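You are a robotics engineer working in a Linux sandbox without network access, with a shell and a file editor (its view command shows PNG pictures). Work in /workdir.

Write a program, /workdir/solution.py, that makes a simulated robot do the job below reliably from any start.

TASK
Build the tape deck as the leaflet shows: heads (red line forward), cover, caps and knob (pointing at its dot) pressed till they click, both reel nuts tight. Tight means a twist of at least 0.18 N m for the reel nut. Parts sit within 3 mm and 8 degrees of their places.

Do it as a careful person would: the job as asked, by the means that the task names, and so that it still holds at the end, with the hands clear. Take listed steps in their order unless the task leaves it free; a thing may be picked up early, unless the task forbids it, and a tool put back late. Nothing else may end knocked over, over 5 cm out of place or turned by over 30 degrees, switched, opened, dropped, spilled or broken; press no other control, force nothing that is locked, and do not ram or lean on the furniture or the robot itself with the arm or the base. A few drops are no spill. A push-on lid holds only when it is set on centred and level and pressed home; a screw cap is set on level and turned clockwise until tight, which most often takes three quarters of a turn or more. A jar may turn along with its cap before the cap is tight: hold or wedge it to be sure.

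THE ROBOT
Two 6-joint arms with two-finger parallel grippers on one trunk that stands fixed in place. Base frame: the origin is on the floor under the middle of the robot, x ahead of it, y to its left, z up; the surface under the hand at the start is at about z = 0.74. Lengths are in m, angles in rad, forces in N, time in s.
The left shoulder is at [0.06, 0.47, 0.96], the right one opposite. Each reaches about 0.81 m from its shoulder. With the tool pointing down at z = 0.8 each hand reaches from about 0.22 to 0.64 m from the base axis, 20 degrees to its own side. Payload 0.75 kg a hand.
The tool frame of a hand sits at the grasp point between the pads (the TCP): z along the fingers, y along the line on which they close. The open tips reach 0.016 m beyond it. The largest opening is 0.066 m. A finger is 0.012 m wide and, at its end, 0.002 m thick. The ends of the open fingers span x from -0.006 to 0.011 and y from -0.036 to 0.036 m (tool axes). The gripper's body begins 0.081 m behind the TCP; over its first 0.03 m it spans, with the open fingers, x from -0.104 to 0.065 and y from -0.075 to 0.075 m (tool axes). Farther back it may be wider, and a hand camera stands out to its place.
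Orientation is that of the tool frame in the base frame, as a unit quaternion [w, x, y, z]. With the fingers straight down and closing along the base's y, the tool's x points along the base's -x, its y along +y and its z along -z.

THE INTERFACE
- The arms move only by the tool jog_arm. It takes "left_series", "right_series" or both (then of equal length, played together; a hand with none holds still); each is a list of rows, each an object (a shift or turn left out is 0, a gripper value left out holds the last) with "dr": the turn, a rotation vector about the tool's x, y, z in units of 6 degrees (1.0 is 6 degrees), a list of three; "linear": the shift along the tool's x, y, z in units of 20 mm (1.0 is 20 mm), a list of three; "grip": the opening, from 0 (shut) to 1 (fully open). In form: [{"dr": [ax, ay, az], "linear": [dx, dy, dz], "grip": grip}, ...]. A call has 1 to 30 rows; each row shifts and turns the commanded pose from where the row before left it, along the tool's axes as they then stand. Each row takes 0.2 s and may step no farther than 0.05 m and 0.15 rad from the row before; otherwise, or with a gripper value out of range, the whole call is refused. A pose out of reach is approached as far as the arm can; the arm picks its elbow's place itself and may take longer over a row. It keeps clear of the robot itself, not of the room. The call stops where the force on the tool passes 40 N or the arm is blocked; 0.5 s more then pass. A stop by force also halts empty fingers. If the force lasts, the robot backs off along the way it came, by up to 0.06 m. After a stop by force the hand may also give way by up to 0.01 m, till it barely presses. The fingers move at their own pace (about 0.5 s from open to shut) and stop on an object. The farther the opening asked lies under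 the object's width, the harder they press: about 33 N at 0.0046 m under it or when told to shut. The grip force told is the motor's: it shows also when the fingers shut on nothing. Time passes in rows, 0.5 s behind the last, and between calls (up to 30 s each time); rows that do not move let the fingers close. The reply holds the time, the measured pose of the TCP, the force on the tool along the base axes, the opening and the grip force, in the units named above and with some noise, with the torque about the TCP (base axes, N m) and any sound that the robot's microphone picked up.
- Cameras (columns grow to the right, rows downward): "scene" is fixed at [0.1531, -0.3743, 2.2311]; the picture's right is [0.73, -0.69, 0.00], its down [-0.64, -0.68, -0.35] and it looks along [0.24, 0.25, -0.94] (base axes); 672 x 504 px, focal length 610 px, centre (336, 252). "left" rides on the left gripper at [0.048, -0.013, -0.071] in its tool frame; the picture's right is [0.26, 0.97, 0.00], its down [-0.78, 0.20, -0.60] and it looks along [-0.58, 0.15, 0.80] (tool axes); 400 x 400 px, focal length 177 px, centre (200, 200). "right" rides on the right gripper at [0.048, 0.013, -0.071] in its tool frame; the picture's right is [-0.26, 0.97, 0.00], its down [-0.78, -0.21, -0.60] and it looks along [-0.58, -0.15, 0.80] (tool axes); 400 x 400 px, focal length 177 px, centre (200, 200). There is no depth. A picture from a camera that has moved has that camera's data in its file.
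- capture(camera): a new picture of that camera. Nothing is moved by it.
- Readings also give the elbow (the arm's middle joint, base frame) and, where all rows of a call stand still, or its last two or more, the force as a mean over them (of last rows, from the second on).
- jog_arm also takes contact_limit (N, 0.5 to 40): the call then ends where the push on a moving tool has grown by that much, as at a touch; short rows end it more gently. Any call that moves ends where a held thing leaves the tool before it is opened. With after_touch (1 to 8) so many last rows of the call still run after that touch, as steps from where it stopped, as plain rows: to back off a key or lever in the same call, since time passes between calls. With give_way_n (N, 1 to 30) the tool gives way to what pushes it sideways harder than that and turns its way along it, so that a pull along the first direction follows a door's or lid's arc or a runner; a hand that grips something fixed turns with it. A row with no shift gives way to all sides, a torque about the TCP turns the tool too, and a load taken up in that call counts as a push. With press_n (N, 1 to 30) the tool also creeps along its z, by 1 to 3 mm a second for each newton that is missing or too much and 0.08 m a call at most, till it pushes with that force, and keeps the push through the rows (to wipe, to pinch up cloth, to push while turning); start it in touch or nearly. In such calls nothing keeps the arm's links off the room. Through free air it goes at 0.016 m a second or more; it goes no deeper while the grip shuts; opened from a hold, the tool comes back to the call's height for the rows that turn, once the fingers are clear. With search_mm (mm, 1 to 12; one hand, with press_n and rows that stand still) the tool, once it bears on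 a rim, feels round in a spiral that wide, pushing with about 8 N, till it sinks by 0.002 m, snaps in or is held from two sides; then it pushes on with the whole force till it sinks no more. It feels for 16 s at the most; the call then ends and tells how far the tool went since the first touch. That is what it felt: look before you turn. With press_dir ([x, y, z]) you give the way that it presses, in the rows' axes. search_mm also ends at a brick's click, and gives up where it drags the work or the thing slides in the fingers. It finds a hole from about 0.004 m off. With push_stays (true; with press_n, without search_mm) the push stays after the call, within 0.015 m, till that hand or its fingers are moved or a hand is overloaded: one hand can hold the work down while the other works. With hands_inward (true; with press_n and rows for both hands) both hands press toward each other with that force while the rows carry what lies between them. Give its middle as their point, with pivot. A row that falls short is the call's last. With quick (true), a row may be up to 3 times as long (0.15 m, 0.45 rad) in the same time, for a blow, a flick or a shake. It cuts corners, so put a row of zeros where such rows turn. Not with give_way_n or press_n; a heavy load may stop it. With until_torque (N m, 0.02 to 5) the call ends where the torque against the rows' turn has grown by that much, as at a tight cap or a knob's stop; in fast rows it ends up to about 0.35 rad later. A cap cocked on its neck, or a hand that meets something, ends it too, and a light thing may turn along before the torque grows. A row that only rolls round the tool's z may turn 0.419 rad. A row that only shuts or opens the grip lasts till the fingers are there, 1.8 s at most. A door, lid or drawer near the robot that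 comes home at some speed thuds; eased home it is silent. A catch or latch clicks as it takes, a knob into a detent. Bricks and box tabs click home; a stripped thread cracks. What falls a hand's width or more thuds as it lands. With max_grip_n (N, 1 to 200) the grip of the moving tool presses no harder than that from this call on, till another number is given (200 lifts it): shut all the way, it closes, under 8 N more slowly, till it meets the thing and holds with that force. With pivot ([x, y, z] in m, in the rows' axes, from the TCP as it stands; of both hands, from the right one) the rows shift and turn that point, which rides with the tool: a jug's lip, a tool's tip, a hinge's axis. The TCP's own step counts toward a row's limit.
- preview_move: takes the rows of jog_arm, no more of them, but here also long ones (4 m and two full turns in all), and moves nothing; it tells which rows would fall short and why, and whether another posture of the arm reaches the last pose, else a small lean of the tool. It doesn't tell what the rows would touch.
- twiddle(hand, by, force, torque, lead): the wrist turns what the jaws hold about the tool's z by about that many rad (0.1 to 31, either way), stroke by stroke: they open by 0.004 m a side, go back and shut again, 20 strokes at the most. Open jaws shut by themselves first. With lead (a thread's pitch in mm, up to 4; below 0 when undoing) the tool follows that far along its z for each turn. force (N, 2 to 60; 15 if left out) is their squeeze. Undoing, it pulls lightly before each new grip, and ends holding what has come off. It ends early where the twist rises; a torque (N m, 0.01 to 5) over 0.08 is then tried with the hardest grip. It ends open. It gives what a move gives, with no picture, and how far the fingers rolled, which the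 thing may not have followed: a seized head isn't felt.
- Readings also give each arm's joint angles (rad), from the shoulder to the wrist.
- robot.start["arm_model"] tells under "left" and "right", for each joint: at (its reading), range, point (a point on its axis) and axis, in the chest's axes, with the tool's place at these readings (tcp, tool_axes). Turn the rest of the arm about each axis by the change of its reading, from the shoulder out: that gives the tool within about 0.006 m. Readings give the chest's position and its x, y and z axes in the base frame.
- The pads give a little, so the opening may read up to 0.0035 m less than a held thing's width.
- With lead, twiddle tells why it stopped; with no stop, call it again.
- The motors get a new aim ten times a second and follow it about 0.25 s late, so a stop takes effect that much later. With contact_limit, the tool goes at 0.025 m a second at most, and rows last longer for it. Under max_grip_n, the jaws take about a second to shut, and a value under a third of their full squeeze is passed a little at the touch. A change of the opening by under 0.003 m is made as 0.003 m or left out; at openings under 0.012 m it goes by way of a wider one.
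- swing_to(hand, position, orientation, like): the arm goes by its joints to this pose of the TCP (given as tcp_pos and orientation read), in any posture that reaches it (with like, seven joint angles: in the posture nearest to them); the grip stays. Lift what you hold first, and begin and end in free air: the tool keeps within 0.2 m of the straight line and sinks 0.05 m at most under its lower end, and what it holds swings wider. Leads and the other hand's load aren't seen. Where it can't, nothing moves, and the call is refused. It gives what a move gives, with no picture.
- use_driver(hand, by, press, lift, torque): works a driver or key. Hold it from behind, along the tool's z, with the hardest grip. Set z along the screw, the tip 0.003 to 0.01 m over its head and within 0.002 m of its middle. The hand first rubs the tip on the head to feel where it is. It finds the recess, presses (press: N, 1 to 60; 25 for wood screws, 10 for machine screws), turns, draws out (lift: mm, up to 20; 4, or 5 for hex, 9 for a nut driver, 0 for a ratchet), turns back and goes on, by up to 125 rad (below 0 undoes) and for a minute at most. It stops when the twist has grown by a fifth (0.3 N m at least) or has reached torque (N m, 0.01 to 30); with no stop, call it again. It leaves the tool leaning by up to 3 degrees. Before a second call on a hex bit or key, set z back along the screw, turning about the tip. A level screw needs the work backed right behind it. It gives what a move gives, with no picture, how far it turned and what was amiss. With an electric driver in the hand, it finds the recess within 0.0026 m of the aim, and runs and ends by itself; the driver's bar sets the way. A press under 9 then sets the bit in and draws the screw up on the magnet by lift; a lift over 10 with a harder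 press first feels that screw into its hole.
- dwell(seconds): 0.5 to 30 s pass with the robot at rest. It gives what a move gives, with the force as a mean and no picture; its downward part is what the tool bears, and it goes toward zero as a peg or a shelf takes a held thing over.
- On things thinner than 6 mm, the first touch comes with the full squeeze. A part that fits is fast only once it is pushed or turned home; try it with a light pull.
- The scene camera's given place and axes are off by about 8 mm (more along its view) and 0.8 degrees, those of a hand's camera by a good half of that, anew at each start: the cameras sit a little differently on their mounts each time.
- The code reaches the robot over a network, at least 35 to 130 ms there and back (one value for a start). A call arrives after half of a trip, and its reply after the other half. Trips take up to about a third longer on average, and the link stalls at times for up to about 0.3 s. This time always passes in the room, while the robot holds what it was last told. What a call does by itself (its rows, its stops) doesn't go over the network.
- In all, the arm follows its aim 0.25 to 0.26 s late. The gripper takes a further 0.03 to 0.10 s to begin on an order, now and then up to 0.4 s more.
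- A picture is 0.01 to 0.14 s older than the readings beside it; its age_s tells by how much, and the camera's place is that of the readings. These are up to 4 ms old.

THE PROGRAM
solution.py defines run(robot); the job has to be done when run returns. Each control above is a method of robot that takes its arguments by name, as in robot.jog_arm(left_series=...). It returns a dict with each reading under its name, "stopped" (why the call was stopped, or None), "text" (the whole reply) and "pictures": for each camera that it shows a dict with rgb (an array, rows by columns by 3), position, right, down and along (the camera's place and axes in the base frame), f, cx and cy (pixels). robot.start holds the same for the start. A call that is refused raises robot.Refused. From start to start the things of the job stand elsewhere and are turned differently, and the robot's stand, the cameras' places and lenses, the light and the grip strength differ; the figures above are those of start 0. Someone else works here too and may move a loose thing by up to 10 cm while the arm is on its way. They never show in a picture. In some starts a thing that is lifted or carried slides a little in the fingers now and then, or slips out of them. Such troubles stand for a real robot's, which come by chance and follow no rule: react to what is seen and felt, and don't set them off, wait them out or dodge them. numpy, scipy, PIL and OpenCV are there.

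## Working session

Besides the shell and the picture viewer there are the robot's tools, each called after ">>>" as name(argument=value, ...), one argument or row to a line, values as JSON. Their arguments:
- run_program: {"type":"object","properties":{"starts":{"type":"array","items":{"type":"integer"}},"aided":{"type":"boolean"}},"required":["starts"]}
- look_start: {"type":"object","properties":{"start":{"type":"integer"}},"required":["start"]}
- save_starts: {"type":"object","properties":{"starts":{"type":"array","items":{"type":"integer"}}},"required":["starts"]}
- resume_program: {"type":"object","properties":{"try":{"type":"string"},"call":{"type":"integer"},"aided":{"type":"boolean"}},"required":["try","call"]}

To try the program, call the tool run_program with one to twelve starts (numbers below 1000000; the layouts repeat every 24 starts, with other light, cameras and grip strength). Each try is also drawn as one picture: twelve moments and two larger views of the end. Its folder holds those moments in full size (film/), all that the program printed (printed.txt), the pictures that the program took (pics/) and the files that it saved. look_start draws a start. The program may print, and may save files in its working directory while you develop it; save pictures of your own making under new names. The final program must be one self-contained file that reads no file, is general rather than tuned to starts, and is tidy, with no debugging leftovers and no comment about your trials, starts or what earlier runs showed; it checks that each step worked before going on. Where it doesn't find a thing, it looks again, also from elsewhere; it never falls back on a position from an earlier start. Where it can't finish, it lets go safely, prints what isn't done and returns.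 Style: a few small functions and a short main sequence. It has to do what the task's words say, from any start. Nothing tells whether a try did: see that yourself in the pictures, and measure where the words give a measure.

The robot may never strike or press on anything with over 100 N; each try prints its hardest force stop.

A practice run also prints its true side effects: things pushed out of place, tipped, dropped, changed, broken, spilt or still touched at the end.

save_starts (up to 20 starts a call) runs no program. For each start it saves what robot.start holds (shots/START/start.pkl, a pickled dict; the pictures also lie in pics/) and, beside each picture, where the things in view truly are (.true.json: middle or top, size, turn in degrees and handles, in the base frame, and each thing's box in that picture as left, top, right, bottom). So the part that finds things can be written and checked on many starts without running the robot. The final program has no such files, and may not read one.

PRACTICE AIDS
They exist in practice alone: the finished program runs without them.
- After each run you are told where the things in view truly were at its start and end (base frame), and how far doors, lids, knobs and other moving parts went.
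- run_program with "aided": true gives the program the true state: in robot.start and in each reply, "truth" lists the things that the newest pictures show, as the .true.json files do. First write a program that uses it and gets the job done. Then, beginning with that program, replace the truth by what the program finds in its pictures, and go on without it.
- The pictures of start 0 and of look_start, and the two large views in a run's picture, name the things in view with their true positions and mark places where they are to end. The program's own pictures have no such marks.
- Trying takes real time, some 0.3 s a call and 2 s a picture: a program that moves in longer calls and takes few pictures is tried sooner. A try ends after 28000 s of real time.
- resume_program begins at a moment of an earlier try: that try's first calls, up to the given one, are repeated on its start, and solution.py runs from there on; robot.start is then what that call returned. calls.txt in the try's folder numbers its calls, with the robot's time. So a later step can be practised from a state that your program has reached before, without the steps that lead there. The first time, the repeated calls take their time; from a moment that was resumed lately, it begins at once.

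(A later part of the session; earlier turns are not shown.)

```bash
cd /workdir && cat src/j_job.py
```

```text
# ---------------------------------------------------------------- keeping track of the parts

SURVEY = [(.15, .1, .33), (-.19, .06, .28), (-.14, .28, .27), (-.12, .48, .27), (.02, .38, .27), (.16, .46, .27), (.14, .26, .27)]


def slanted(azimuth, slope=.8):
    return np.array([slope * np.cos(azimuth), slope * np.sin(azimuth), -1])


class Bench:
    """The two arms and all that is known about the things before them."""

    def __init__(self, robot):
        self.parts, self.mirages, self.heard = [], [], []
        self.arms = Arm(robot, 'left', self.heard), Arm(robot, 'right', self.heard)

    def room(self, without=None, more=()):
        return room_of([p for p in self.parts if p is not without], more)

    def other(self, arm):
        return self.arms[arm is self.arms[0]]

    def use(self, arm, room):
        """Opens this arm's hand and gets the other arm out of its way."""
        self.other(arm).park(room)
        arm.grip(OPEN)

    def nearest_arm(self, spot):
        return min(self.arms, key=lambda arm: norm(arm.cal[:3] - spot))

    def look(self, views, room, arm=None):
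        """Pictures for those of the views (target, distance, direction) that an arm can get."""
        pictures = []
        for target, distance, direction in views:
            looker = arm or self.nearest_arm(target)
            self.use(looker, room)
            try:
                looker.travel(looker.aim_camera(target, distance, room, direction), room)
                pictures.append(looker.snap())
            except Trouble as trouble:
                print(f'One view is left out: {trouble}.')
        if not pictures:
            raise Trouble('no view of that place')
        return pictures

    def survey(self):
        """Calibrates both arms at the deck and finds the things around it."""
        (left, right), room = self.arms, Room(DECK + UNSEEN)
        of_deck, of_table = [], []
        for arm in (right, left):
            self.use(arm, room)
            of_deck += learn_arm(arm, room)
            if arm is right:
                left.guess_deck(right.shoulder - right.cal[:3])
            of_table += self.look([(np.array([x, -y * arm.side, TABLE]), far, -EZ) for x, y, far in SURVEY], room, arm)
        self.parts.append(find_leaflet(of_deck + of_table))
        take_stock(of_table, self.parts)
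        for kind in missing(self.parts, LARGE):
            self.seek(kind)

    def follow_deck(self):
        """Moves the frame along with the deck; returns whether that had been shifted."""
        picture, = self.look([(np.zeros(3), .36, -EZ)], self.room())
        arm, before = picture.arm, picture.arm.cal
        for jump in (np.zeros(3), spot_deck(picture)):
            arm.cal = before - np.r_[jump, np.zeros(15)]
            doubt = np.diag(np.r_[.03, .03, 1e-6, 1e-6, 1e-6, .1, [1e-6] * 12] ** 2)
            fit = calibrate(arm, [picture], (arm.cal, doubt), (20, 16, 12, 8, 5, 3, 3))
            change, arm.cal = twist(arm.cal[:6]) @ inv(twist(before[:6])), before
            say('deck', '%.2f' % fit, untwist(change) * 1e3)
            if fit > .6:
                break
        if fit < .6 or abs(place(change, PLATE_CORNERS) - PLATE_CORNERS).max() < 1.8 * MM:
            return False
        for arm in self.arms:
            arm.cal = np.r_[untwist(change @ twist(arm.cal[:6])), arm.cal[6:]]
        for part in (p for p in self.parts if not over_deck(p.middle)):
            part.pose = change @ part.pose
        return True

    def close_views(self, spot, size, sides):
        """Views of a spot from so many sides, as seen from the nearest arm; None is from above."""
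        arm = self.nearest_arm(spot)
        outward = np.arctan2(*(spot - arm.cal[:3])[1::-1])
        return [(spot, .14 + .3 * size, -EZ if side is None else slanted(outward + side * arm.side)) for side in sides]

    def inspect(self, suspect):
        """Looks at a part from close by, puts the records right, and returns what truly lies there, if anything."""
        sides = (.9, -.9, 2.6, None) if suspect.kind.endswith(('head', 'cover')) else (.9, -.9, None)
        pictures = self.look(self.close_views(suspect.middle, suspect.shape.scale, sides), self.room())
        self.parts = [p for p in self.parts if p is not suspect]
        part = identify(suspect.kind, pictures, suspect.middle, self.parts)
        say('inspected', suspect.kind, suspect.middle * 1e3, '->', part.kind, part.middle * 1e3, 'up', part.pose[2, :3], 'score %.2f' % part.score)
        note(inspected=part.kind, pose=part.pose, score=part.score, views=[p.n for p in pictures])
        if part.score < SURE or any(p.fitted and p.kind == part.kind and p.overlaps(part) for p in self.parts):
            return None
        part.checked = True
        self.keep(part)
        return part

    def keep(self, part):
        for new in [part, part.stand()] if part.on_stand() else [part]:
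            self.parts = [p for p in self.parts if p.fitted or not p.overlaps(new)] + [new]

    def forget(self, part):
        self.parts = [p for p in self.parts if p is not part]
        self.mirages.append(part)

    def search_views(self, near):
        """Ever wider sets of views for seeking a part."""
        if near is not None:
            yield [(near, .24, direction) for direction in (slanted(1.2, .5), slanted(-1.2, .5), -EZ)]
        yield [(np.r_[reel.middle[:2], TABLE] - .045 * slanted(a, 1) * [1, 1, 0], .2, slanted(a, 1.2))
               for reel in self.parts if reel.on_stand() for a in (-1.8, -.6, .6, 1.8)] or [(np.zeros(3), .25, -EZ)]
        for azimuth in (.8, -.8, 2.4):
            yield [(np.array([x, side * y, TABLE]), .85 * far, slanted(side * azimuth, .5))
                   for side in (1, -1) for x, y, far in SURVEY + [(0, .05, .3), (.05, .6, .3)]]

    def seek(self, kind, near=None):
        """Looks again from other places and sides till no part of that kind is missing."""
        mirages = list(self.mirages)
        for effort, views in enumerate(self.search_views(near)):
            if not missing(self.parts, [kind]):
                return
            known = [p for p in self.parts if effort < 3 or p.checked or p.kind not in SMALL]
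            suspects = Overview(self.look(views, self.room()), known, True).sightings(kind, all_ways(kind))
            say('seek', kind, len(views), *['%s %.2f' % (np.int32(s.middle * 1e3), s.score) for s in suspects[:6]])
            for suspect in [s for s in suspects if not any(s.overlaps(m) for m in mirages)][:4]:
                if missing(self.parts, [kind]) and not self.inspect(suspect):
                    mirages.append(suspect)

    def find(self, kind, near):
        """A loose part of that kind, the one nearest to a point, as it lies now; None if none is to be found."""
        for _ in range(4):
            loose = [p for p in self.parts if p.kind == kind and not p.fitted]
            suspect = min(loose, key=lambda p: norm(p.middle - near), default=None)
            part = suspect and self.inspect(suspect)
            if part and part.kind == kind:
                return part
            self.seek(kind, suspect and suspect.middle)
        return None

    def examine(self, part, step):
        """Whether the part is at a step's place; if so, its record tells how it sits there."""
        shape, spot = part.shape, step.goal[:3, 3]
        if norm(part.middle[:2] - spot[:2]) > .02:
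            return False
        starts = shift(z=np.linspace(-8 * MM * (step.kind == 'reel nut'), step.slide, 12)) @ step.goal
        if step.kind in REELS:
            starts = np.concatenate(starts[:, None] @ YAWS[:12])
        yaw = .15 if len(alike(step.kind, step.goal)) < len(YAWS) else 0
        for _ in range(2):
            pictures = self.look(self.close_views(spot, shape.scale, (.9, -.9)), self.room())
            pose, score = search(shape, pictures, starts, [MM, MM, 2 * MM, 0, 0, yaw])
            pose, aside = orient(step.kind, pose, pictures), norm(pose[:2, 3] - spot[:2])
            say('examined', step.kind, untwist(inv(step.goal) @ pose) * np.repeat([1e3, 1 / DEG], 3), 'score %.2f' % score)
            note(examined=step.kind, pose=pose, score=score, views=[p.n for p in pictures])
            if (score > LIKELY and aside < 2 * MM) or not self.follow_deck():
                break
        there = score > LIKELY / 2 and aside < 4 * MM
        if there:
            part.pose = pose
        return there


# ---------------------------------------------------------------- handling one part

def approach(move, hull):
    """Brings the open fingers from hovering to either side of the part."""
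    arm = move.arm
    arm.grip(move.opening)
    tip = place(move.tool(), [TIP_MIDDLE, 0, TIP])
    clear = move.tool(move.way * (((place(move.pose, hull) - tip) @ move.way).max() + 3 * MM))
    arm.line(clear)
    arm.settle(clear)
    for _ in range(3):
        arm.line(move.tool(), step=.005)
        if (arm.tool() - move.tool())[:3, 3] @ move.way < 1.5 * MM:
            break
    say('at grasp, miss in tool', untwist(inv(move.tool()) @ arm.tool()) * 1e3)


def withdraw(move):
    move.arm.grip(move.opening)
    move.arm.line(frame(p=HOVER * move.way) @ move.arm.tool())


def gauge(part, move, trust=False):
    """Corrects the grasp by a picture of the part in the fingers; returns whether the part sat otherwise."""
    def cost(poses):
        return surprise(poses, expected, spread[:3] / 2, .08)
    picture, expected, spread = move.arm.snap().from_hand(), inv(move.grasp), np.array([3 * MM, .3 * MM, 3 * MM, 0, .15, 0])
    swung = frame(turn(EY, np.arange(20, 341, 20) * DEG)[:, :3, :3] @ expected[:3, :3], expected[:3, 3])
    seen, score = max((search(part.shape, [picture], starts, spread, 1000, cost=cost) for starts in (expected[None], swung)),
                      key=lambda found: found[1] - cost(found[0][None])[0])
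    seen = seen if part.kind == 'cover' else orient(part.kind, seen, [picture])
    slid = norm(seen[:3, 3] - expected[:3, 3]) > 3.5 * MM or angle_between(seen[:3, :3].T, expected[:3, :3].T).max() > 7 * DEG
    say('gauge %.2f' % score, 'was %.2f' % agreement(part.shape, expected[None], picture, 2)[0], 'shift', (seen - expected)[:3, 3] * 1e3, 'turn', untwist(seen @ inv(expected))[3:] / DEG, 'SLID' * int(slid), 'w %.1f' % (move.arm.width * 1e3))
    note(gauge=part.kind, inside=expected, seen=seen, score=score)
    if slid or trust:
        move.grasp = inv(seen)
    elif part.kind == 'knob':
        move.grasp = inv(frame(seen[:3, :3], expected[:3, 3]))
    move.arm.load = place(inv(move.grasp), part.shape.hull)
    return slid


def pick(bench, part, move):
    """Grasps and lifts the part; the move's grasp then tells how it is held."""
    arm, room = move.arm, bench.room()
    bench.use(arm, room)
    arm.travel(arm.nearest(move.tool(HOVER * move.way), move.q), room)
    spin = 0 if len(alike(part.kind, part.pose)) == len(YAWS) and abs(part.pose[2, 2]) > .99 else .03
    pose, score = search(part.shape, [arm.snap()], move.pose[None], [2 * MM, 2 * MM, 0, 0, 0, spin])
    say('hover', part.kind, 'score %.2f' % score, 'moved', (pose - move.pose)[:3, 3] * 1e3)
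    if score < LIKELY:
        raise Trouble('it is no longer where it was')
    part.pose = move.pose = pose
    approach(move, part.shape.hull)
    if part.kind == 'full reel' and not move.at_rim:
        arm.press(4, 4)
    arm.grip(0)
    say('gripped', '%.1f of %.1f' % (arm.width * 1e3, move.width * 1e3), 'miss in tool', untwist(inv(move.tool()) @ arm.tool()) * 1e3)
    inside, width = inv(move.grasp), move.width
    inside[[0, 2], 3] = place(inv(arm.tool()), part.middle)[[0, 2]]
    if move.at_rim:
        holds = rim_holds()
        inside, width = inv(holds.frames[np.argmax(holds.frames[:, 2, 1] * move.grasp[2, 1])]), holds.widths[0]
    if not width - 5.5 * MM < arm.width < move.width + 4 * MM:
        withdraw(move)
        raise Trouble('the fingers did not close on it properly')
    move.grasp, move.width = inv(inside), width
    arm.opening, arm.load = width, place(inside, part.shape.hull)


def height_over(move):
    """How far the held part is above the move's place."""
    return (move.arm.tool() @ inv(move.grasp) - move.pose)[2, 3]


def line_up(part, move, height, aside=np.zeros(3)):
    """Holds the part steady at that height over the move's place."""
    goal = move.tool(height * EZ + aside)
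    move.arm.line(goal)
    ok = move.arm.settle(goal, point=place(inv(move.tool()), move.pose[:3, 3] - EZ * part.shape.size[2] / 2))
    say('lined up', ok, (move.arm.tool() @ inv(move.grasp) - move.pose)[:3, 3] * 1e3)


def set_down(part, move):
    line_up(part, move, 4 * MM)
    move.arm.line(move.tool(-1.5 * MM * EZ), step=.005)
    say('set down', (move.arm.tool() @ inv(move.grasp) - move.pose)[:3, 3] * 1e3)
    part.pose = move.pose
    withdraw(move)


def leave(part, move, step):
    part.pose = step.goal
    withdraw(move)


def insert(part, move, step):
    """Feels the part into its place, pushes it home and lets go."""
    arm, release = move.arm, move.pose[2, 3] - step.goal[2, 3]
    move.pose[2, 3] = step.goal[2, 3]
    for reach in (4, 7, 10):
        line_up(part, move, step.slide + 5 * MM)
        arm.press(10 if step.clicks else 4, search_mm=reach)
        say('searched', arm.clicked, (arm.tool() @ inv(move.grasp) - move.pose)[:3, 3] * 1e3, arm.reply['stopped'] and 'sank')
        if not arm.clicked and height_over(move) < step.slide - 3 * MM:
            if step.clicks:
                arm.bear_down(28)
            elif height_over(move) > release + 2 * MM:
                arm.press(4, 12)
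            say('pressed', arm.clicked, (arm.tool() @ inv(move.grasp) - move.pose)[:3, 3] * 1e3, arm.reply[arm.name + '_force'])
        if arm.clicked or height_over(move) < max(step.slide - 4 * MM, 4.5 * MM):
            return leave(part, move, step)
        arm.rise(.02)
        gauge(part, move, trust=True)
    raise Trouble('it does not go in')


PECKS = np.r_[[[0, 0, 0]], circle(1.5, 5), circle(3, 8)] * MM


def thread_on(nut, move, step):
    """Sets the nut on the spindle's end, first well off centre, then round the middle till it sinks lower or is held fast."""
    arm, move.pose[2, 3], heights = move.arm, step.goal[2, 3], []
    for aside in np.r_[[7 * MM * unit(move.tool()[:3, 1] * [1, 1, 0])], PECKS]:
        line_up(nut, move, 7 * MM, aside)
        arm.press(5, 6)
        heights.append(height_over(move))
        say('pecked', aside * 1e3, (arm.tool() @ inv(move.grasp) - move.pose)[:3, 3] * 1e3, arm.reply[arm.name + '_force'])
        if heights[-1] < max(heights) - 1.3 * MM or arm.rise(9 * MM, contact_limit=10)['stopped']:
            return leave(nut, move, step)
    raise Trouble('it does not take the thread')


def watch(bench, reel, move):
    """Where the other arm sees the lower mouth of the held reel's bore."""
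    holder, watcher = move.arm, bench.other(move.arm)
    expected, room = holder.tool() @ inv(move.grasp), bench.room(reel, holder.outlines())
    outward, pictures = np.arctan2(*(expected[:3, 3] - watcher.cal[:3])[1::-1]), []
    watcher.grip(OPEN)
    for side in (1, -1):
        watcher.travel(watcher.aim_camera(expected[:3, 3], .2, room, slanted(outward + side, .5)), room)
        pictures.append(watcher.snap())
    pose, score = search(reel.shape, pictures, expected @ YAWS[:12], [4 * MM, 4 * MM, 4 * MM, .1, .1, .1], 3000, 14)
    say('watched %.2f' % score, 'off expected', (pose - expected)[:3, 3] * 1e3, 'off goal', (pose - move.pose)[:3, 3] * 1e3, 'up', pose[:3, 2])
    note(watched=reel.kind, pose=pose, score=score, views=[p.n for p in pictures])
    if score < LIKELY:
        raise Trouble('it is not to be seen in the fingers')
    return place(pose, -6 * MM * EZ)


def slip_on(bench, reel, move, step):
    """Lowers the reel on to its spindle while the other arm watches, for it gives way too easily to be felt in."""
    arm, release = move.arm, move.pose[2, 3] - step.goal[2, 3]
    move.pose[2, 3], move.opening = step.goal[2, 3], move.width + 2 * SPACE[1]
    for attempt in range(6):
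        line_up(reel, move, step.slide + 9 * MM)
        inside = inv(move.grasp)
        inside[:3, 3] = place(inv(arm.tool()), watch(bench, reel, move)) + 6 * MM * inside[:3, 2]
        move.grasp = inv(inside)
        line_up(reel, move, step.slide + 3 * MM)
        arm.line(move.tool((step.slide - 3 * MM) * EZ), step=2 * MM)
        swirl = np.r_[circle(1 + .5 * attempt, 8), circle(2 + .5 * attempt, 8), [[0, 0, 0], [0, 0, -4]]] * MM
        arm.follow([arm.nearest(move.tool(offset + (step.slide - 3 * MM) * EZ)) for offset in swirl])
        mouth = watch(bench, reel, move) + 6 * MM * EZ - step.goal[:3, 3]
        if norm(mouth[:2]) < 2.5 * MM and mouth[2] < step.slide - 2.5 * MM:
            bench.other(arm).park(bench.room(reel, arm.outlines()))
            arm.line(move.tool(release * EZ), step=3 * MM)
            reel.pose = step.goal
            return withdraw(move)
    raise Trouble('it does not go on')


def deliver(bench, part, plan, move, step, finish=True):
    """Carries the held part to its goal or to a stop on the way."""
    arm = move.arm
    for _ in range(3):
        move, final = plan.next_move(move, finish)
        say('next', final, move.pose[:3, 3] * 1e3, 'up', move.pose[2, :3], 'tool z', move.tool()[:3, 2], 'cost %.1f' % move.cost)
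        arm.travel(arm.nearest(move.tool(HOVER * EZ), move.q), plan.room)
        if move.at_rim or not gauge(part, move):
            break
    if move.at_rim:
        slip_on(bench, part, move, step)
    elif not final:
        set_down(part, move)
    elif part.kind == 'reel nut':
        thread_on(part, move, step)
    else:
        insert(part, move, step)


def let_go(arm, room):
    """Lowers what the hand still holds till it is borne and leaves it there; backs a low hand out of harm's way."""
    with suppress(Trouble):
        if arm.load is not None:
            arm.rise(-max(room.clearance(arm.tool(), arm.opening, arm.load), 0), contact_limit=10)
    with suppress(Trouble):
        arm.grip(max(arm.opening, arm.width + 2 * SPACE[1]))
    for retreat in (arm.tool() @ shift(z=-HOVER), shift(z=HOVER) @ arm.tool()):
        with suppress(Trouble):
            if room.clearance(arm.tool(), arm.opening) < .015:
                arm.line(retreat)


def touch(bench, move):
    """Sets the shut fingertips down as the move has them."""
    arm, room, clear = move.arm, bench.room(), move.tool(3 * MM * move.way)
    bench.use(arm, room)
    arm.travel(arm.nearest(move.tool(HOVER * move.way), move.q), room)
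    arm.grip(0)
    arm.line(clear)
    arm.settle(clear, 1.5 * MM)
    arm.press(3, 5)


def drag(bench, part, plan):
    """Draws a part that cannot be grasped into the open, bit by bit, while the shut fingertips stay on its top."""
    move, offset = best_drag(plan)
    say('drag', move.arm.name, 'tool z', move.tool()[:3, 2], 'x', move.tool()[:3, 0], 'at', (move.pose[:3, 3] - part.middle) * 1e3, 'by', offset * 1e3, 'cost %.1f' % move.cost)
    touch(bench, move)
    arm, start, way, gone = move.arm, move.arm.tool(), unit(offset), np.zeros(3)
    for _ in range(12):
        ahead = frame(p=way * min(gone @ way + .035, norm(offset) + .012)) @ start
        arm.line(ahead, step=.005, press_n=3, press_dir=(-start[2, :3]).tolist())
        gone = place(arm.tool(), TIP * EZ) - place(start, TIP * EZ)
        say('dragged', gone * 1e3, arm.reply[arm.name + '_force'], arm.reply[arm.name + '_ft_torque'])
        if gone @ way > norm(offset) - 5 * MM or gone[2] < -5 * MM:
            break
    arm.ease_off()
    arm.line(frame(p=HOVER * move.way) @ arm.tool())
    part.pose = shift(*gone[:2]) @ part.pose
    bench.follow_deck()


def carry(bench, part, step, whim):
    """Takes the part one grasp further towards its goal."""
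    plan = Plan(bench.arms, part, step, bench.room(part), whim)
    move = plan.first_move()
    arm = move.arm
    bench.heard.clear()
    if np.isinf(move.cost):
        return drag(bench, part, plan)
    say('move', arm.name, 'tool z', move.tool()[:3, 2], 'x', move.tool()[:3, 0], 'way', move.way, 'cost %.1f' % move.cost)
    pick(bench, part, move)
    try:
        arm.line(frame(p=HOVER * (EZ if move.at_rim else move.way)) @ arm.tool())
        if not move.at_rim:
            gauge(part, move)
        deliver(bench, part, plan, move, step)
    except Trouble:
        if arm.load is not None and not move.at_rim:
            with suppress(Trouble):
                arm.rise(.02)
                deliver(bench, part, plan, move, step, finish=False)
        spot = place(arm.tool() @ inv(move.grasp), [0, 0, 0])
        part.pose = shift(*spot[:2], floors(part.kind, spot, [])[-1]) @ rests(part.kind)[0]
        raise


def push_home(bench, part, whim):
    """Presses on the part's top with the shut fingers."""
    moves = touch_moves(bench.arms, part, bench.room(part), whim)
    move = min(moves, key=lambda move: move.cost + whim * RANDOM.random())
    touch(bench, move)
    move.arm.bear_down(30)
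    say('pushed home', move.arm.clicked, (move.arm.tool() - move.tool())[:3, 3] * 1e3, move.arm.reply[move.arm.name + '_force'])
    move.arm.rise(HOVER)


def take_hold(bench, part, move):
    """Brings the open fingers to either side of a part that is to be turned."""
    bench.use(move.arm, bench.room())
    move.arm.travel(move.arm.nearest(move.tool(HOVER * EZ), move.q), bench.room())
    approach(move, part.shape.hull)


def point_knob(bench, knob, step):
    """Turns the seated knob towards its dot."""
    angle = np.clip(untwist(step.goal @ inv(knob.pose))[5], -.5, .5)
    poses = knob.pose @ turn(EZ, np.linspace(0, angle, 8))
    move = turning_move(bench.arms, poses, bench.room(knob))
    take_hold(bench, knob, move)
    move.arm.grip(0)
    move.arm.follow([move.arm.nearest(pose @ move.grasp) for pose in poses[1:]])
    say('pointed', angle / DEG)
    withdraw(move)


def tighten(bench, nut):
    """Turns the nut clockwise, stroke by stroke; returns whether it has resisted twice running."""
    move, sweep = screw_stroke(bench.arms, shift(*nut.middle[:2], NUT_TIGHT + 6 * MM), bench.room(nut))
    arm, resisted = move.arm, 0
    move.opening += 6 * MM
    say('stroke', arm.name, 'sweep %.0f' % (sweep / DEG), 'tool z', move.tool()[:3, 2], 'cost %.1f' % move.cost)
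    take_hold(bench, nut, move)
    path = [move.q]
    for angle in np.arange(4 * DEG, sweep, 4 * DEG):
        path.append(arm.nearest(move.pose @ turn(EZ, -angle) @ move.grasp, path[-1]))
    for _ in range(int(45 / sweep)):
        arm.grip(0)
        if arm.width < nut.shape.size[0] - 6 * MM:
            break
        start = arm.tool()
        stopped = arm.follow(path[1:], until_torque=.3)['stopped']
        say('turned', untwist(arm.tool() @ inv(start))[3:] / DEG, 'tip', place(arm.tool(), [TIP_MIDDLE, 0, TIP]) * 1e3, 'w %.1f' % (arm.width * 1e3), arm.reply[arm.name + '_force'], arm.reply[arm.name + '_ft_torque'], stopped)
        arm.grip(move.opening)
        resisted = resisted + 1 if stopped else 0
        if resisted == 2:
            break
        arm.follow(path[np.argmin(abs(np.array(path) - arm.q).sum(1)):0:-2] + path[:1])
        if norm(arm.tool()[:3, 3] - move.tool()[:3, 3]) > 2.5 * MM:
            arm.line(move.tool())
    withdraw(move)
    return resisted == 2


# ---------------------------------------------------------------- the job

def recover(bench, step, trouble):
    print(f'Trouble with the {step.kind}: {trouble}.')
    say('TROUBLE', trouble)
    for arm in bench.arms:
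        let_go(arm, bench.room())
    with suppress(Trouble):
        bench.follow_deck()


def do_step(bench, step):
    """Brings a part to the step's place, in as many grasps as it takes, and makes it sit right down, click or hold tight."""
    part, setbacks, pushes, tight = None, [], 0, step.kind != 'reel nut'
    for _ in range(20):
        try:
            if not (part and bench.examine(part, step)):
                part, pushes = bench.find(step.kind, part.middle if part else step.goal[:3, 3]), 0
                if not part:
                    raise Failure(f'no {step.kind} is to be found within reach')
                carry(bench, part, step, len(setbacks))
            elif (bench.arms[0].clicked if step.clicks else tight) and part.middle[2] < step.home + (2 + .5 * pushes) * MM:
                if step.kind != 'knob' or step.askew(part.pose) < 4 * DEG:
                    part.fitted = part.checked = True
                    return
                point_knob(bench, part, step)
            elif pushes < 4 and step.askew(part.pose) < 6 * DEG:
                pushes += 1
                if step.kind == 'reel nut':
                    tight = tighten(bench, part)
                else:
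                    push_home(bench, part, pushes - 1)
            elif step.kind == 'reel nut' or bench.arms[0].clicked:
                break
            else:
                pushes = 0
                carry(bench, part, step, len(setbacks) + 1)
        except Trouble as trouble:
            recover(bench, step, trouble)
            setbacks.append(type(trouble))
            if setbacks[-3:] == [Unreachable] * 3:
                bench.forget(part)
                part = None
    raise Failure(f'the {step.kind} does not go home')


def run(robot):
    bench, steps = Bench(robot), list(STEPS)
    try:
        bench.survey()
        while steps:
            do_step(bench, steps[0])
            print(f'The {steps.pop(0).kind} is fitted.')
    except (Failure, Trouble, robot.Refused) as trouble:
        print(f'Stopped: {trouble}. Not fitted: {", ".join(step.kind for step in steps)}.')
    for arm in bench.arms:
        with suppress(Trouble, robot.Refused):
            let_go(arm, bench.room())
            arm.park(bench.room())
```

```bash
cd /workdir && cat src/a_base.py src/b_room.py src/c_arm.py
```

```text
"""Builds the tape deck with two arms, guided by their hand cameras.

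All places are kept in the deck's frame: origin in the middle of its top plate, x to the back, y to the left, z up.
"""
import re
from contextlib import suppress
from itertools import product

import cv2
import numpy as np
from numpy.linalg import inv, norm
from scipy.ndimage import gaussian_filter1d
from scipy.spatial.transform import Rotation

cv2.setNumThreads(1)
MM, DEG = 1e-3, np.pi / 180
EX, EY, EZ = np.eye(3)
RANDOM = np.random.default_rng(0)


class Trouble(Exception):
    """Something did not work out and may be tried again."""


class Unreachable(Trouble):
    """Neither hand can get at a thing."""


class Failure(Exception):
    """The job cannot go on."""


# ---------------------------------------------------------------- poses

def frame(R=np.eye(3), p=(0, 0, 0)):
    """Pose matrix (or a stack of them) from rotation and position."""
    R, p = np.asarray(R), np.asarray(p)
    M = np.zeros(np.broadcast_shapes(R.shape[:-2], p.shape[:-1]) + (4, 4))
    M[..., :3, :3], M[..., :3, 3], M[..., 3, 3] = R, p, 1
    return M


def turn(axis, angle):
    """Pose (or a stack of them) turned about a unit axis."""
    K, a = np.cross(np.eye(3), axis), np.asarray(angle, float)[..., None, None]
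    return frame(np.eye(3) + np.sin(a) * K + (1 - np.cos(a)) * (K @ K))


def shift(x=0., y=0., z=0.):
    return frame(p=np.stack(np.broadcast_arrays(x, y, z), -1))


def twist(x):
    """Pose from a shift and a rotation vector."""
    return frame(cv2.Rodrigues(np.array(x[3:6], float))[0], x[:3])


def untwist(M):
    return np.r_[M[:3, 3], Rotation.from_matrix(M[:3, :3]).as_rotvec()]


def place(M, points):
    return np.asarray(points) @ np.swapaxes(M[..., :3, :3], -1, -2) + (M[..., None, :3, 3] if M.ndim > 2 else M[:3, 3])


def unit(v):
    return v / (norm(v, axis=-1, keepdims=True) + 1e-12)


def angle_between(a, b):
    return np.arccos(np.clip((unit(a) * unit(b)).sum(-1), -1, 1))


def ramp(x, zero, one):
    return np.clip((x - zero) / (one - zero), 0, 1)


def grid(*axes):
    """All combinations of the axes' values, one flat array for each axis."""
    return [g.ravel() for g in np.meshgrid(*axes, indexing='ij')]


def slopes(function, x, step=1e-5):
    """Value and Jacobian of a vector function."""
    y = function(x)
    return y, np.stack([(function(x + d) - y) / step for d in np.eye(len(x)) * step], -1)


# ---------------------------------------------------------------- kinematics (shoulder frame, right arm's signs)

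ELBOW, FOREARM, HAND = np.array([.0595, 0, .3]), .3, .2
LOW = np.array([-1.6, -1.7, .25, -2.97, -1.65, -2.97])
HIGH = np.array([1.6, 1.17, 2.85, 2.97, 1.65, 2.97])


def links(q):
    """Poses of elbow and tool."""
    q = np.moveaxis(q, -1, 0)
    elbow = turn(EZ, q[0]) @ turn(EY, q[1]) @ frame(p=ELBOW)
    wrist = elbow @ turn(EY, q[2]) @ shift(z=FOREARM)
    return elbow, wrist @ turn(EZ, q[3]) @ turn(EY, q[4]) @ turn(EZ, q[5]) @ shift(z=HAND)


def strain(q):
    """Cost of a posture: a stretched elbow, a straight wrist or a joint near its limit."""
    cost = (2 * ramp(q[..., 2], .8, .3) + 2 * ramp(abs(q[..., 4]), .35, .1)
            + ramp(np.minimum(q - LOW, HIGH - q).min(-1), .2, 0))
    return np.nan_to_num(cost, nan=np.inf)


def forward(q):
    return links(q)[1]


def inverse(M):
    """Joint angles for both wrist postures, shape (..., 2, 6); NaN where out of reach."""
    w = M[..., :3, 3] - HAND * M[..., :3, 2]
    upper, bend = norm(ELBOW), np.arctan2(ELBOW[0], ELBOW[2])
    cos = ((w * w).sum(-1) - upper ** 2 - FOREARM ** 2) / (2 * upper * FOREARM)
    e = np.arccos(np.where(abs(cos) <= 1, cos, np.nan))
    q1, q3 = np.arctan2(w[..., 1], w[..., 0]), e + bend
    q2 = (np.arctan2(norm(w[..., :2], axis=-1), w[..., 2]) - bend
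          - np.arctan2(FOREARM * np.sin(e), upper + FOREARM * np.cos(e)))
    W = turn(EY, -q2 - q3) @ turn(EZ, -q1) @ M
    return np.stack([np.stack([q1, q2, q3, np.arctan2(s * W[..., 1, 2], s * W[..., 0, 2]),
                               s * np.arccos(np.clip(W[..., 2, 2], -1, 1)),
                               np.arctan2(s * W[..., 2, 1], -s * W[..., 2, 0])], -1) for s in (1, -1)], -2)


# ---------------------------------------------------------------- the deck, the gripper and room to move

PLATE = np.array([134.6, 161.7]) * MM
TABLE, TABLE_EDGE = -74.5 * MM, -235 * MM
GUIDE_POSTS, PINCH_POST, CAPSTAN = [(-40, 138), (-40, -138)], (-92, -94), (-69, -94)
SPINDLES, KNOB_SHAFT, SOCKETS = [(58, 80), (58, -80)], (-103, 124.5), [(-68, 49), (-68, 12), (-68, -25)]
OPEN, TIP, TIP_MIDDLE = 66 * MM, 15.5 * MM, 3 * MM


def box_points(xs, ys, zs, step=1000):
    """Points on the faces of a box given in mm."""
    axes = [np.linspace(a, b, int(np.ceil((b - a) / s)) + 1) for (a, b), s in zip((xs, ys, zs), np.broadcast_to(step, 3))]
    P = np.stack(grid(*axes), -1)
    return P[((P == P.min(0)) | (P == P.max(0))).any(1)] * MM


def finger_points(width):
    """Points on both fingers at an opening, shape (2, n, 3)."""
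    z = np.array([15.5, 12, 8, 3, -3, -10, -18, -27, -37, -50, -64])
    back = np.minimum(15.5 - z, 67)
    low, high, inner, outer = -2 - .38 * back, 8 + .3 * back, .08 * back, 2 + .39 * back
    P = np.concatenate([np.c_[low + a * (high - low), width / 2 / MM + y, z] for a in (0, .3, .7, 1) for y in (inner, outer)])
    return np.stack([P, P * [1, -1, 1]]) * MM


BODY = np.concatenate([box_points((-18, 18), (-75, 75), (-100, -76), (18, 14, 24)),
                       box_points((40, 65), (-28, 28), (-100, -80), (13, 14, 20)),
                       box_points((-35, 25), (-25, 25), (-220, -110), (60, 25, 28)),
                       place(shift(-.106, 0, -.099) @ turn(EY, 25 * DEG), box_points((0, 66), (-25, 25), (-25, 0), (17, 13, 25)))])
HULL = np.r_[BODY[::3], box_points((-35, 25), (-25, 25), (-230, -220)), finger_points(OPEN)[:, [11, 18, 20, 77, 84, 86]].reshape(-1, 3)]


def clear_of_self(tools):
    """Whether the gripper keeps off the arm's own column and platform, for tool poses in the shoulder's frame."""
    x, y, z = np.moveaxis(place(tools, HULL), -1, 0)
    column = x ** 2 + y ** 2 + np.maximum(z + .03, 0) ** 2
    platform = np.maximum(x - .11, 0) ** 2 + np.maximum(z + .13, 0) ** 2
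    return ((column > .11 ** 2) & (platform > .014 ** 2)).all(-1)


class Room:
    """Height maps of all that the gripper must keep off."""
    CELL, HALF = 1.5 * MM, np.array([.6, .85])

    def __init__(self, solids, roofs=()):
        """Solids are point sets, taken as their outlines from above at their greatest height; roofs have room below."""
        self.roofs, heights = roofs, np.full(np.int32(2 * self.HALF / self.CELL), TABLE, np.float32)
        for points in sorted(solids, key=lambda P: P[:, 2].max()):
            outline = cv2.convexHull(np.int32(((points[:, :2] + self.HALF) / self.CELL)[:, ::-1] * 16 - 8))
            cv2.fillConvexPoly(heights, outline, float(points[:, 2].max()), cv2.LINE_8, 4)
        self.maps = {k: cv2.dilate(heights, np.ones((2 * k + 1,) * 2)) for k in (0, 1, 2, 6)}

    def above(self, points, margin):
        """Height of points over what lies within a margin of so many cells."""
        x, y, z = (np.float32(points[..., k]) for k in range(3))
        heights = self.maps[margin]
        i, j = (np.clip(np.int32((a + np.float32(half)) / self.CELL), 0, n - 1) for a, half, n in zip((x, y), self.HALF, heights.shape))
        free = z - heights.take(i * heights.shape[1] + j)
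        for (a, b, level), radius, half in self.roofs:
            under = (x - a) ** 2 + (y - b) ** 2 < (radius + margin * self.CELL) ** 2
            free[under] = np.minimum(free[under], abs(z[under] - level) - half)
        return free

    def fingers(self, tools, width, margin=1):
        return self.above(place(tools, finger_points(width).reshape(-1, 3)), margin).min(-1)

    def body(self, tools, margin=2):
        return self.above(place(tools, BODY), margin).min(-1)

    def clearance(self, tools, width, load=None):
        """Least height of the gripper (and of the points it carries) over things, for each tool pose."""
        free = np.minimum(self.fingers(tools, width), self.body(tools))
        return free if load is None else np.minimum(free, self.above(place(tools, load), 1).min(-1))


def block(xs, ys, top):
    return box_points(xs, ys, (top - 1, top))


def disc(x, y, radius, top):
    a = np.arange(16) * np.pi / 8
    return np.c_[x + radius * np.cos(a), y + radius * np.sin(a), np.full(16, top)] * MM


DECK = ([block((-135, 135), (-170, 170), 0), block((-88, -48), (-46, 70), 10), disc(*CAPSTAN, 4, 25),
         disc(*KNOB_SHAFT, 3, 12)] + [disc(*p, 3, 33) for p in GUIDE_POSTS + [PINCH_POST]]
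        + [disc(*p, 4, 37) for p in SPINDLES])

# ---------------------------------------------------------------- an arm with its camera

PLAY = np.array([4, 9, 4, 2.5, 2.5, 2]) * MM        # how far each joint trails its aim by friction, rad
SLACK = np.array([15, 32, 15, 12, 12, 10]) * MM     # a step back that surely reverses each joint
SAG = np.array([0, 8.5, 0, 0, 0, 0]) * MM
STIFFNESS = np.array([150, 270, 350, 80, 100, 50])  # N m per rad
TRAVEL_COST = np.array([1, 1, 1, .5, .5, .35])


def rows_between(A, B):
    """Rows of jog_arm that lead from pose A to pose B."""
    x = untwist(inv(A) @ B)
    n = int(max(norm(x[:3]) / .047, norm(x[3:]) / .145)) + 1
    return [{'linear': (twist(-x * i / n)[:3, :3] @ x[:3] / n / .02).tolist(), 'dr': (x[3:] / n / (6 * DEG)).tolist()}
            for i in range(n)]


class Arm:
    """Moves one arm. Its calibration holds base pose (6), joint offsets (6) and camera mounting (6)."""

    def __init__(self, robot, name, heard):
        """Both arms note in heard what snaps in or pops out."""
        self.robot, self.name, self.side = robot, name, 1 if name == 'right' else -1
        self.signs = np.array([self.side, 1, 1, self.side, 1, self.side])
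        self.shoulder = np.array([.06, -.47 * self.side, .96])
        self.lag, self.opening, self.load, self.heard = np.zeros(6), OPEN, None, heard
        self.read(robot.start)
        picture = robot.start['pictures'][name]
        axes = Rotation.from_matrix(np.array([picture[k] for k in ('right', 'down', 'along')]).T).as_matrix()
        self.nominal_mount = inv(forward(self.q)) @ frame(axes, picture['position'] - self.shoulder)
        self.guess_deck(np.array([.49, -.11, .812]))

    def guess_deck(self, middle):
        """Starts the calibration afresh, with the deck about there in the robot's frame."""
        self.cal = np.r_[self.shoulder - middle, np.zeros(15)]
        self.doubt = np.diag(np.r_[.05, .05, .01, .003, .003, .05, 1e-4, [.05] * 5, [.005] * 3, [.008] * 3] ** 2)

    def read(self, reply):
        """Takes in a reply; the finely read places of tool and elbow sharpen the coarse joint angles."""
        self.reply, get = reply, lambda key: np.array(reply[f'{self.name}_{key}'])
        tool = frame(Rotation.from_quat(np.roll(get('orientation'), -1)).as_matrix(), get('tcp_pos') - self.shoulder)
        coarse = np.delete(get('joint angles'), 2) * self.signs

        def misfit(q):
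            elbow, M = links(q)
            return np.r_[untwist(inv(tool) @ M) * [8, 8, 8, .7, .7, .7], q - coarse,
                         8 * (elbow[:3, 3] + self.shoulder - get('elbow'))]
        error, J = slopes(misfit, coarse)
        self.q = coarse - np.linalg.lstsq(J, error, rcond=None)[0]
        self.width = float(get('gripper_width'))
        return reply

    def tool(self, q=None, cal=None):
        """True tool pose at the joint readings q."""
        q, cal = self.q if q is None else q, self.cal if cal is None else cal
        return twist(cal[:6]) @ forward(q + cal[6:12])

    def mount(self, cal=None):
        return self.nominal_mount @ twist((self.cal if cal is None else cal)[12:])

    def outlines(self):
        """Point sets that stand for this arm and its load in a Room."""
        elbow, wrist = place(twist(self.cal[:6]) @ links(self.q)[0], [0, 0, 0]), place(self.tool(), -HAND * EZ)
        forearm = np.concatenate([joint + circle(.06) + .05 * EZ for joint in (elbow, wrist)])
        return [forearm, place(self.tool(), HULL), place(self.tool(), self.load)]

    def solve(self, tools):
        """Joint readings, shape (..., 2, 6), that put the tool there; NaN beyond reach or limits."""
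        q = inverse(inv(twist(self.cal[:6])) @ tools) - self.cal[6:12]
        q[~((q > LOW) & (q < HIGH)).all(-1)] = np.nan
        near = np.isfinite(q[..., 0]) & (tools[..., None, 0, 3] < self.cal[0] + .36)
        q[near] = np.where(clear_of_self(forward(q[near]))[:, None], q[near], np.nan)
        return q

    def nearest(self, tool, q=None):
        """The joint readings for a tool pose that lie next to q."""
        q = self.q if q is None else q
        options = inverse(inv(twist(self.cal[:6])) @ tool) - self.cal[6:12]
        options = q + (options - q + np.pi) % (2 * np.pi) - np.pi
        best = options[np.argmin(np.nan_to_num(abs(options - q).sum(1), nan=99))]
        if not ((best > LOW - .07) & (best < HIGH + .05)).all():
            raise Trouble('a pose is out of reach')
        return best

    def jog(self, rows, **options):
        """Plays rows; it is trouble if the held part is lost, or if the hand meets something while it is not meant to press."""
        for i in range(0, len(rows), 30):
            reply = self.read(self.robot.jog_arm(**{self.name + '_series': rows[i:i + 30]}, **options))
            stopped = reply['stopped'] or ''
            self.heard += re.findall(r'\b(snap|pop)\b', reply['text'])
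            if stopped or 'press_n' in options:
                self.lag = SAG
            if self.load is not None and (self.width < .4 * self.opening or 'left the tool' in stopped):
                self.load = None
                raise Trouble('it has slipped out of the fingers')
            if ('passed its limit' in stopped or 'blocked' in stopped) and not {'press_n', 'contact_limit'} & set(options):
                raise Trouble(f'the {self.name} hand has met something')
            if stopped:
                break
        return self.reply

    @property
    def clicked(self):
        return self.heard[-1:] == ['snap']

    def follow(self, path, **options):
        """Leads the joints through a path, aiming ahead of it by their friction."""
        rows, last, aim = [], self.q, forward(self.q + self.lag - SAG)
        for q in path:
            self.lag = np.clip(self.lag + 12 * np.sign(q - last) * np.maximum(abs(q - last) - 1e-3, 0), -PLAY, PLAY)
            last, before, aim = q, aim, forward(q + self.lag - SAG)
            rows += rows_between(before, aim)
        return self.jog(rows + [{}], **options)

    def line(self, goal, step=.02, **options):
        """Moves the tool straight to a pose."""
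        start, path = self.tool(), [self.q]
        x = untwist(inv(start) @ goal)
        n = int(max(norm(x[:3]) / step, norm(x[3:]) / .12)) + 1
        for i in range(1, n + 1):
            path.append(self.nearest(start @ twist(x * i / n), path[-1]))
        return self.follow(path[1:], **options)

    def rise(self, height, **options):
        return self.line(shift(z=height) @ self.tool(), **options)

    def settle(self, goal, tolerance=.9 * MM, tries=5, point=(0, 0, TIP)):
        """Brings a point of the tool to where the goal pose has it, every joint's play taken up for going down."""
        target = self.nearest(goal)
        sinking = self.nearest(shift(z=-2 * MM) @ goal) - target
        way = np.where(sinking > 0, 1, -1)
        for attempt in range(tries):
            miss = place(goal, point) - place(self.tool(), point)
            if attempt and norm(miss * [1, 1, .5]) < tolerance:
                return True
            share = 1 if attempt == 0 or norm(miss) > 3 * MM else .6
            before = self.q + self.lag - SAG
            self.lag = way * PLAY
            aim = self.q + share * (target - self.q) + self.lag - SAG
            poses = forward(np.array([before] + [aim - way * SLACK * k for k in (1, 1, .3, 0)]))
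            self.jog([row for A, B in zip(poses, poses[1:]) for row in rows_between(A, B)] + [{}])
        return False

    def press(self, force, rows=2, way=-EZ, **options):
        """Pushes with a force, then takes the push off again."""
        if not self.jog([{}] * rows, press_n=force, press_dir=(way @ self.tool()[:3, :3]).tolist(), **options)['stopped']:
            self.ease_off(way)

    def ease_off(self, way=-EZ):
        """A stop at the slightest touch draws the arm's aim back to where the tool is."""
        self.jog([{'linear': (.4 * way @ self.tool()[:3, :3]).tolist()}], contact_limit=.5)

    def bear_down(self, force):
        """Pushes hard on what the hand touches; the aim leans so that the soft joints add no push to the side."""
        J = slopes(lambda q: self.tool(q)[:3, 3], self.q)[1]
        way = unit(-J / STIFFNESS @ J[2])
        self.press(min(-force * way[2], 30), 14, way)

    def route(self, goal, room):
        """A joint path to the goal, arched as much as it takes to clear the room."""
        t = np.linspace(0, 1, 60)[:, None]
        plain = [-size * np.eye(6)[joint] for size in (0, .06, .12, .2, .3, .45, .6) for joint in (1, 2)]
        wild = np.linspace(.1, 1, 400)[:, None] * RANDOM.normal([0, -.5, -.3, 0, 0, 0], [.3, .4, .6, .5, .7, .5], (400, 6))
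        for arch in [*plain, *wild]:
            path = self.q + t * (goal - self.q) + arch * np.minimum(1, 5 * np.minimum(t, 1 - t))
            path[:, 2] = np.maximum(path[:, 2], min(self.q[2], goal[2], .5))
            free = room.clearance(self.tool(path), self.opening, self.load)
            wanted = np.minimum(.03, np.minimum(free[0] + t[:, 0] * .15, free[-1] + (1 - t[:, 0]) * .15) - .004)
            within = (path > np.minimum(LOW, self.q) - .08) & (path < np.maximum(HIGH, self.q) + .06)
            if (free > wanted).all() and within.all() and clear_of_self(forward(path[10:-10])).all():
                break
        else:
            raise Trouble('no free way')
        tools = forward(path)
        size = np.max([norm(np.diff(tools[:, :3, 3], axis=0), axis=1) / .04, abs(np.diff(path, axis=0)).max(1) / .2,
                       norm(np.diff(tools[:, :3, :3], axis=0), axis=(1, 2)) / .19], 0)
        gone = np.r_[0, np.cumsum(size + 1e-9)]
        marks = np.linspace(0, gone[-1], int(gone[-1]) + 2)[1:]
        return np.stack([np.interp(marks, gone, joint) for joint in path.T], 1)

    def travel(self, goal, room):
        for attempt in range(4):
            self.follow(self.route(goal, room))
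            if abs(self.q - goal).max() < .08:
                return
        raise Trouble(f'the {self.name} arm does not get where it should')

    def park(self, room):
        goal = np.r_[-.25 * self.side, -.75, 1.9, self.q[3:]]
        if abs(self.q - goal).max() > .1:
            self.travel(goal, room)

    def grip(self, width, **options):
        self.opening, self.load = min(width, OPEN), None
        if abs(self.width - self.opening) > MM:
            self.jog([{'grip': self.opening / OPEN}], **options)

    def aim_camera(self, target, distance, room, direction=-EZ, heading=None):
        """Joint readings that show the target above the fingertips, seen as nearly along direction as may be."""
        azimuth, slant, roll, extra = grid(np.arange(16) * np.pi / 8, np.arange(0, 61, 10) * DEG, np.arange(18) * np.pi / 9, [0, .04, .1])
        rays = turn(EZ, azimuth) @ turn(EY, np.pi - slant) @ turn(EZ, roll)
        tools = frame(p=target) @ rays @ shift(z=-distance - extra) @ turn(EX, -.25) @ inv(self.mount())
        q = self.solve(tools)
        beam = np.stack(grid([-.012, 0, .012], [-.012, 0, .012], np.arange(-.15, -.03, .008)), -1)
        hidden = (room.above(place(frame(p=target) @ rays[::54], beam), 0) < 0).reshape(-1, 9, len(beam) // 9).any(2).mean(1)
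        cost = 6 * angle_between(rays[:, :3, 2], direction) + 30 * extra + 8 * np.repeat(hidden, 54)
        cost = cost[:, None] + .5 * abs(q - self.q) @ TRAVEL_COST + .7 * strain(q)
        if heading is not None:
            cost += 3 * angle_between(-rays[:, :3, 1], np.array([np.cos(heading), np.sin(heading), 0]))[:, None]
        order = np.argsort(cost.ravel())[:np.isfinite(cost).sum()]
        for batch in np.array_split(order, 12):
            free = batch[room.clearance(tools[batch // 2], self.opening) > .025]
            if len(free):
                return q.reshape(-1, 6)[free[0]]
        raise Trouble('no view of that place')

    def snap(self):
        return Picture(self, self.robot.capture(camera=self.name)['pictures'][self.name])
```

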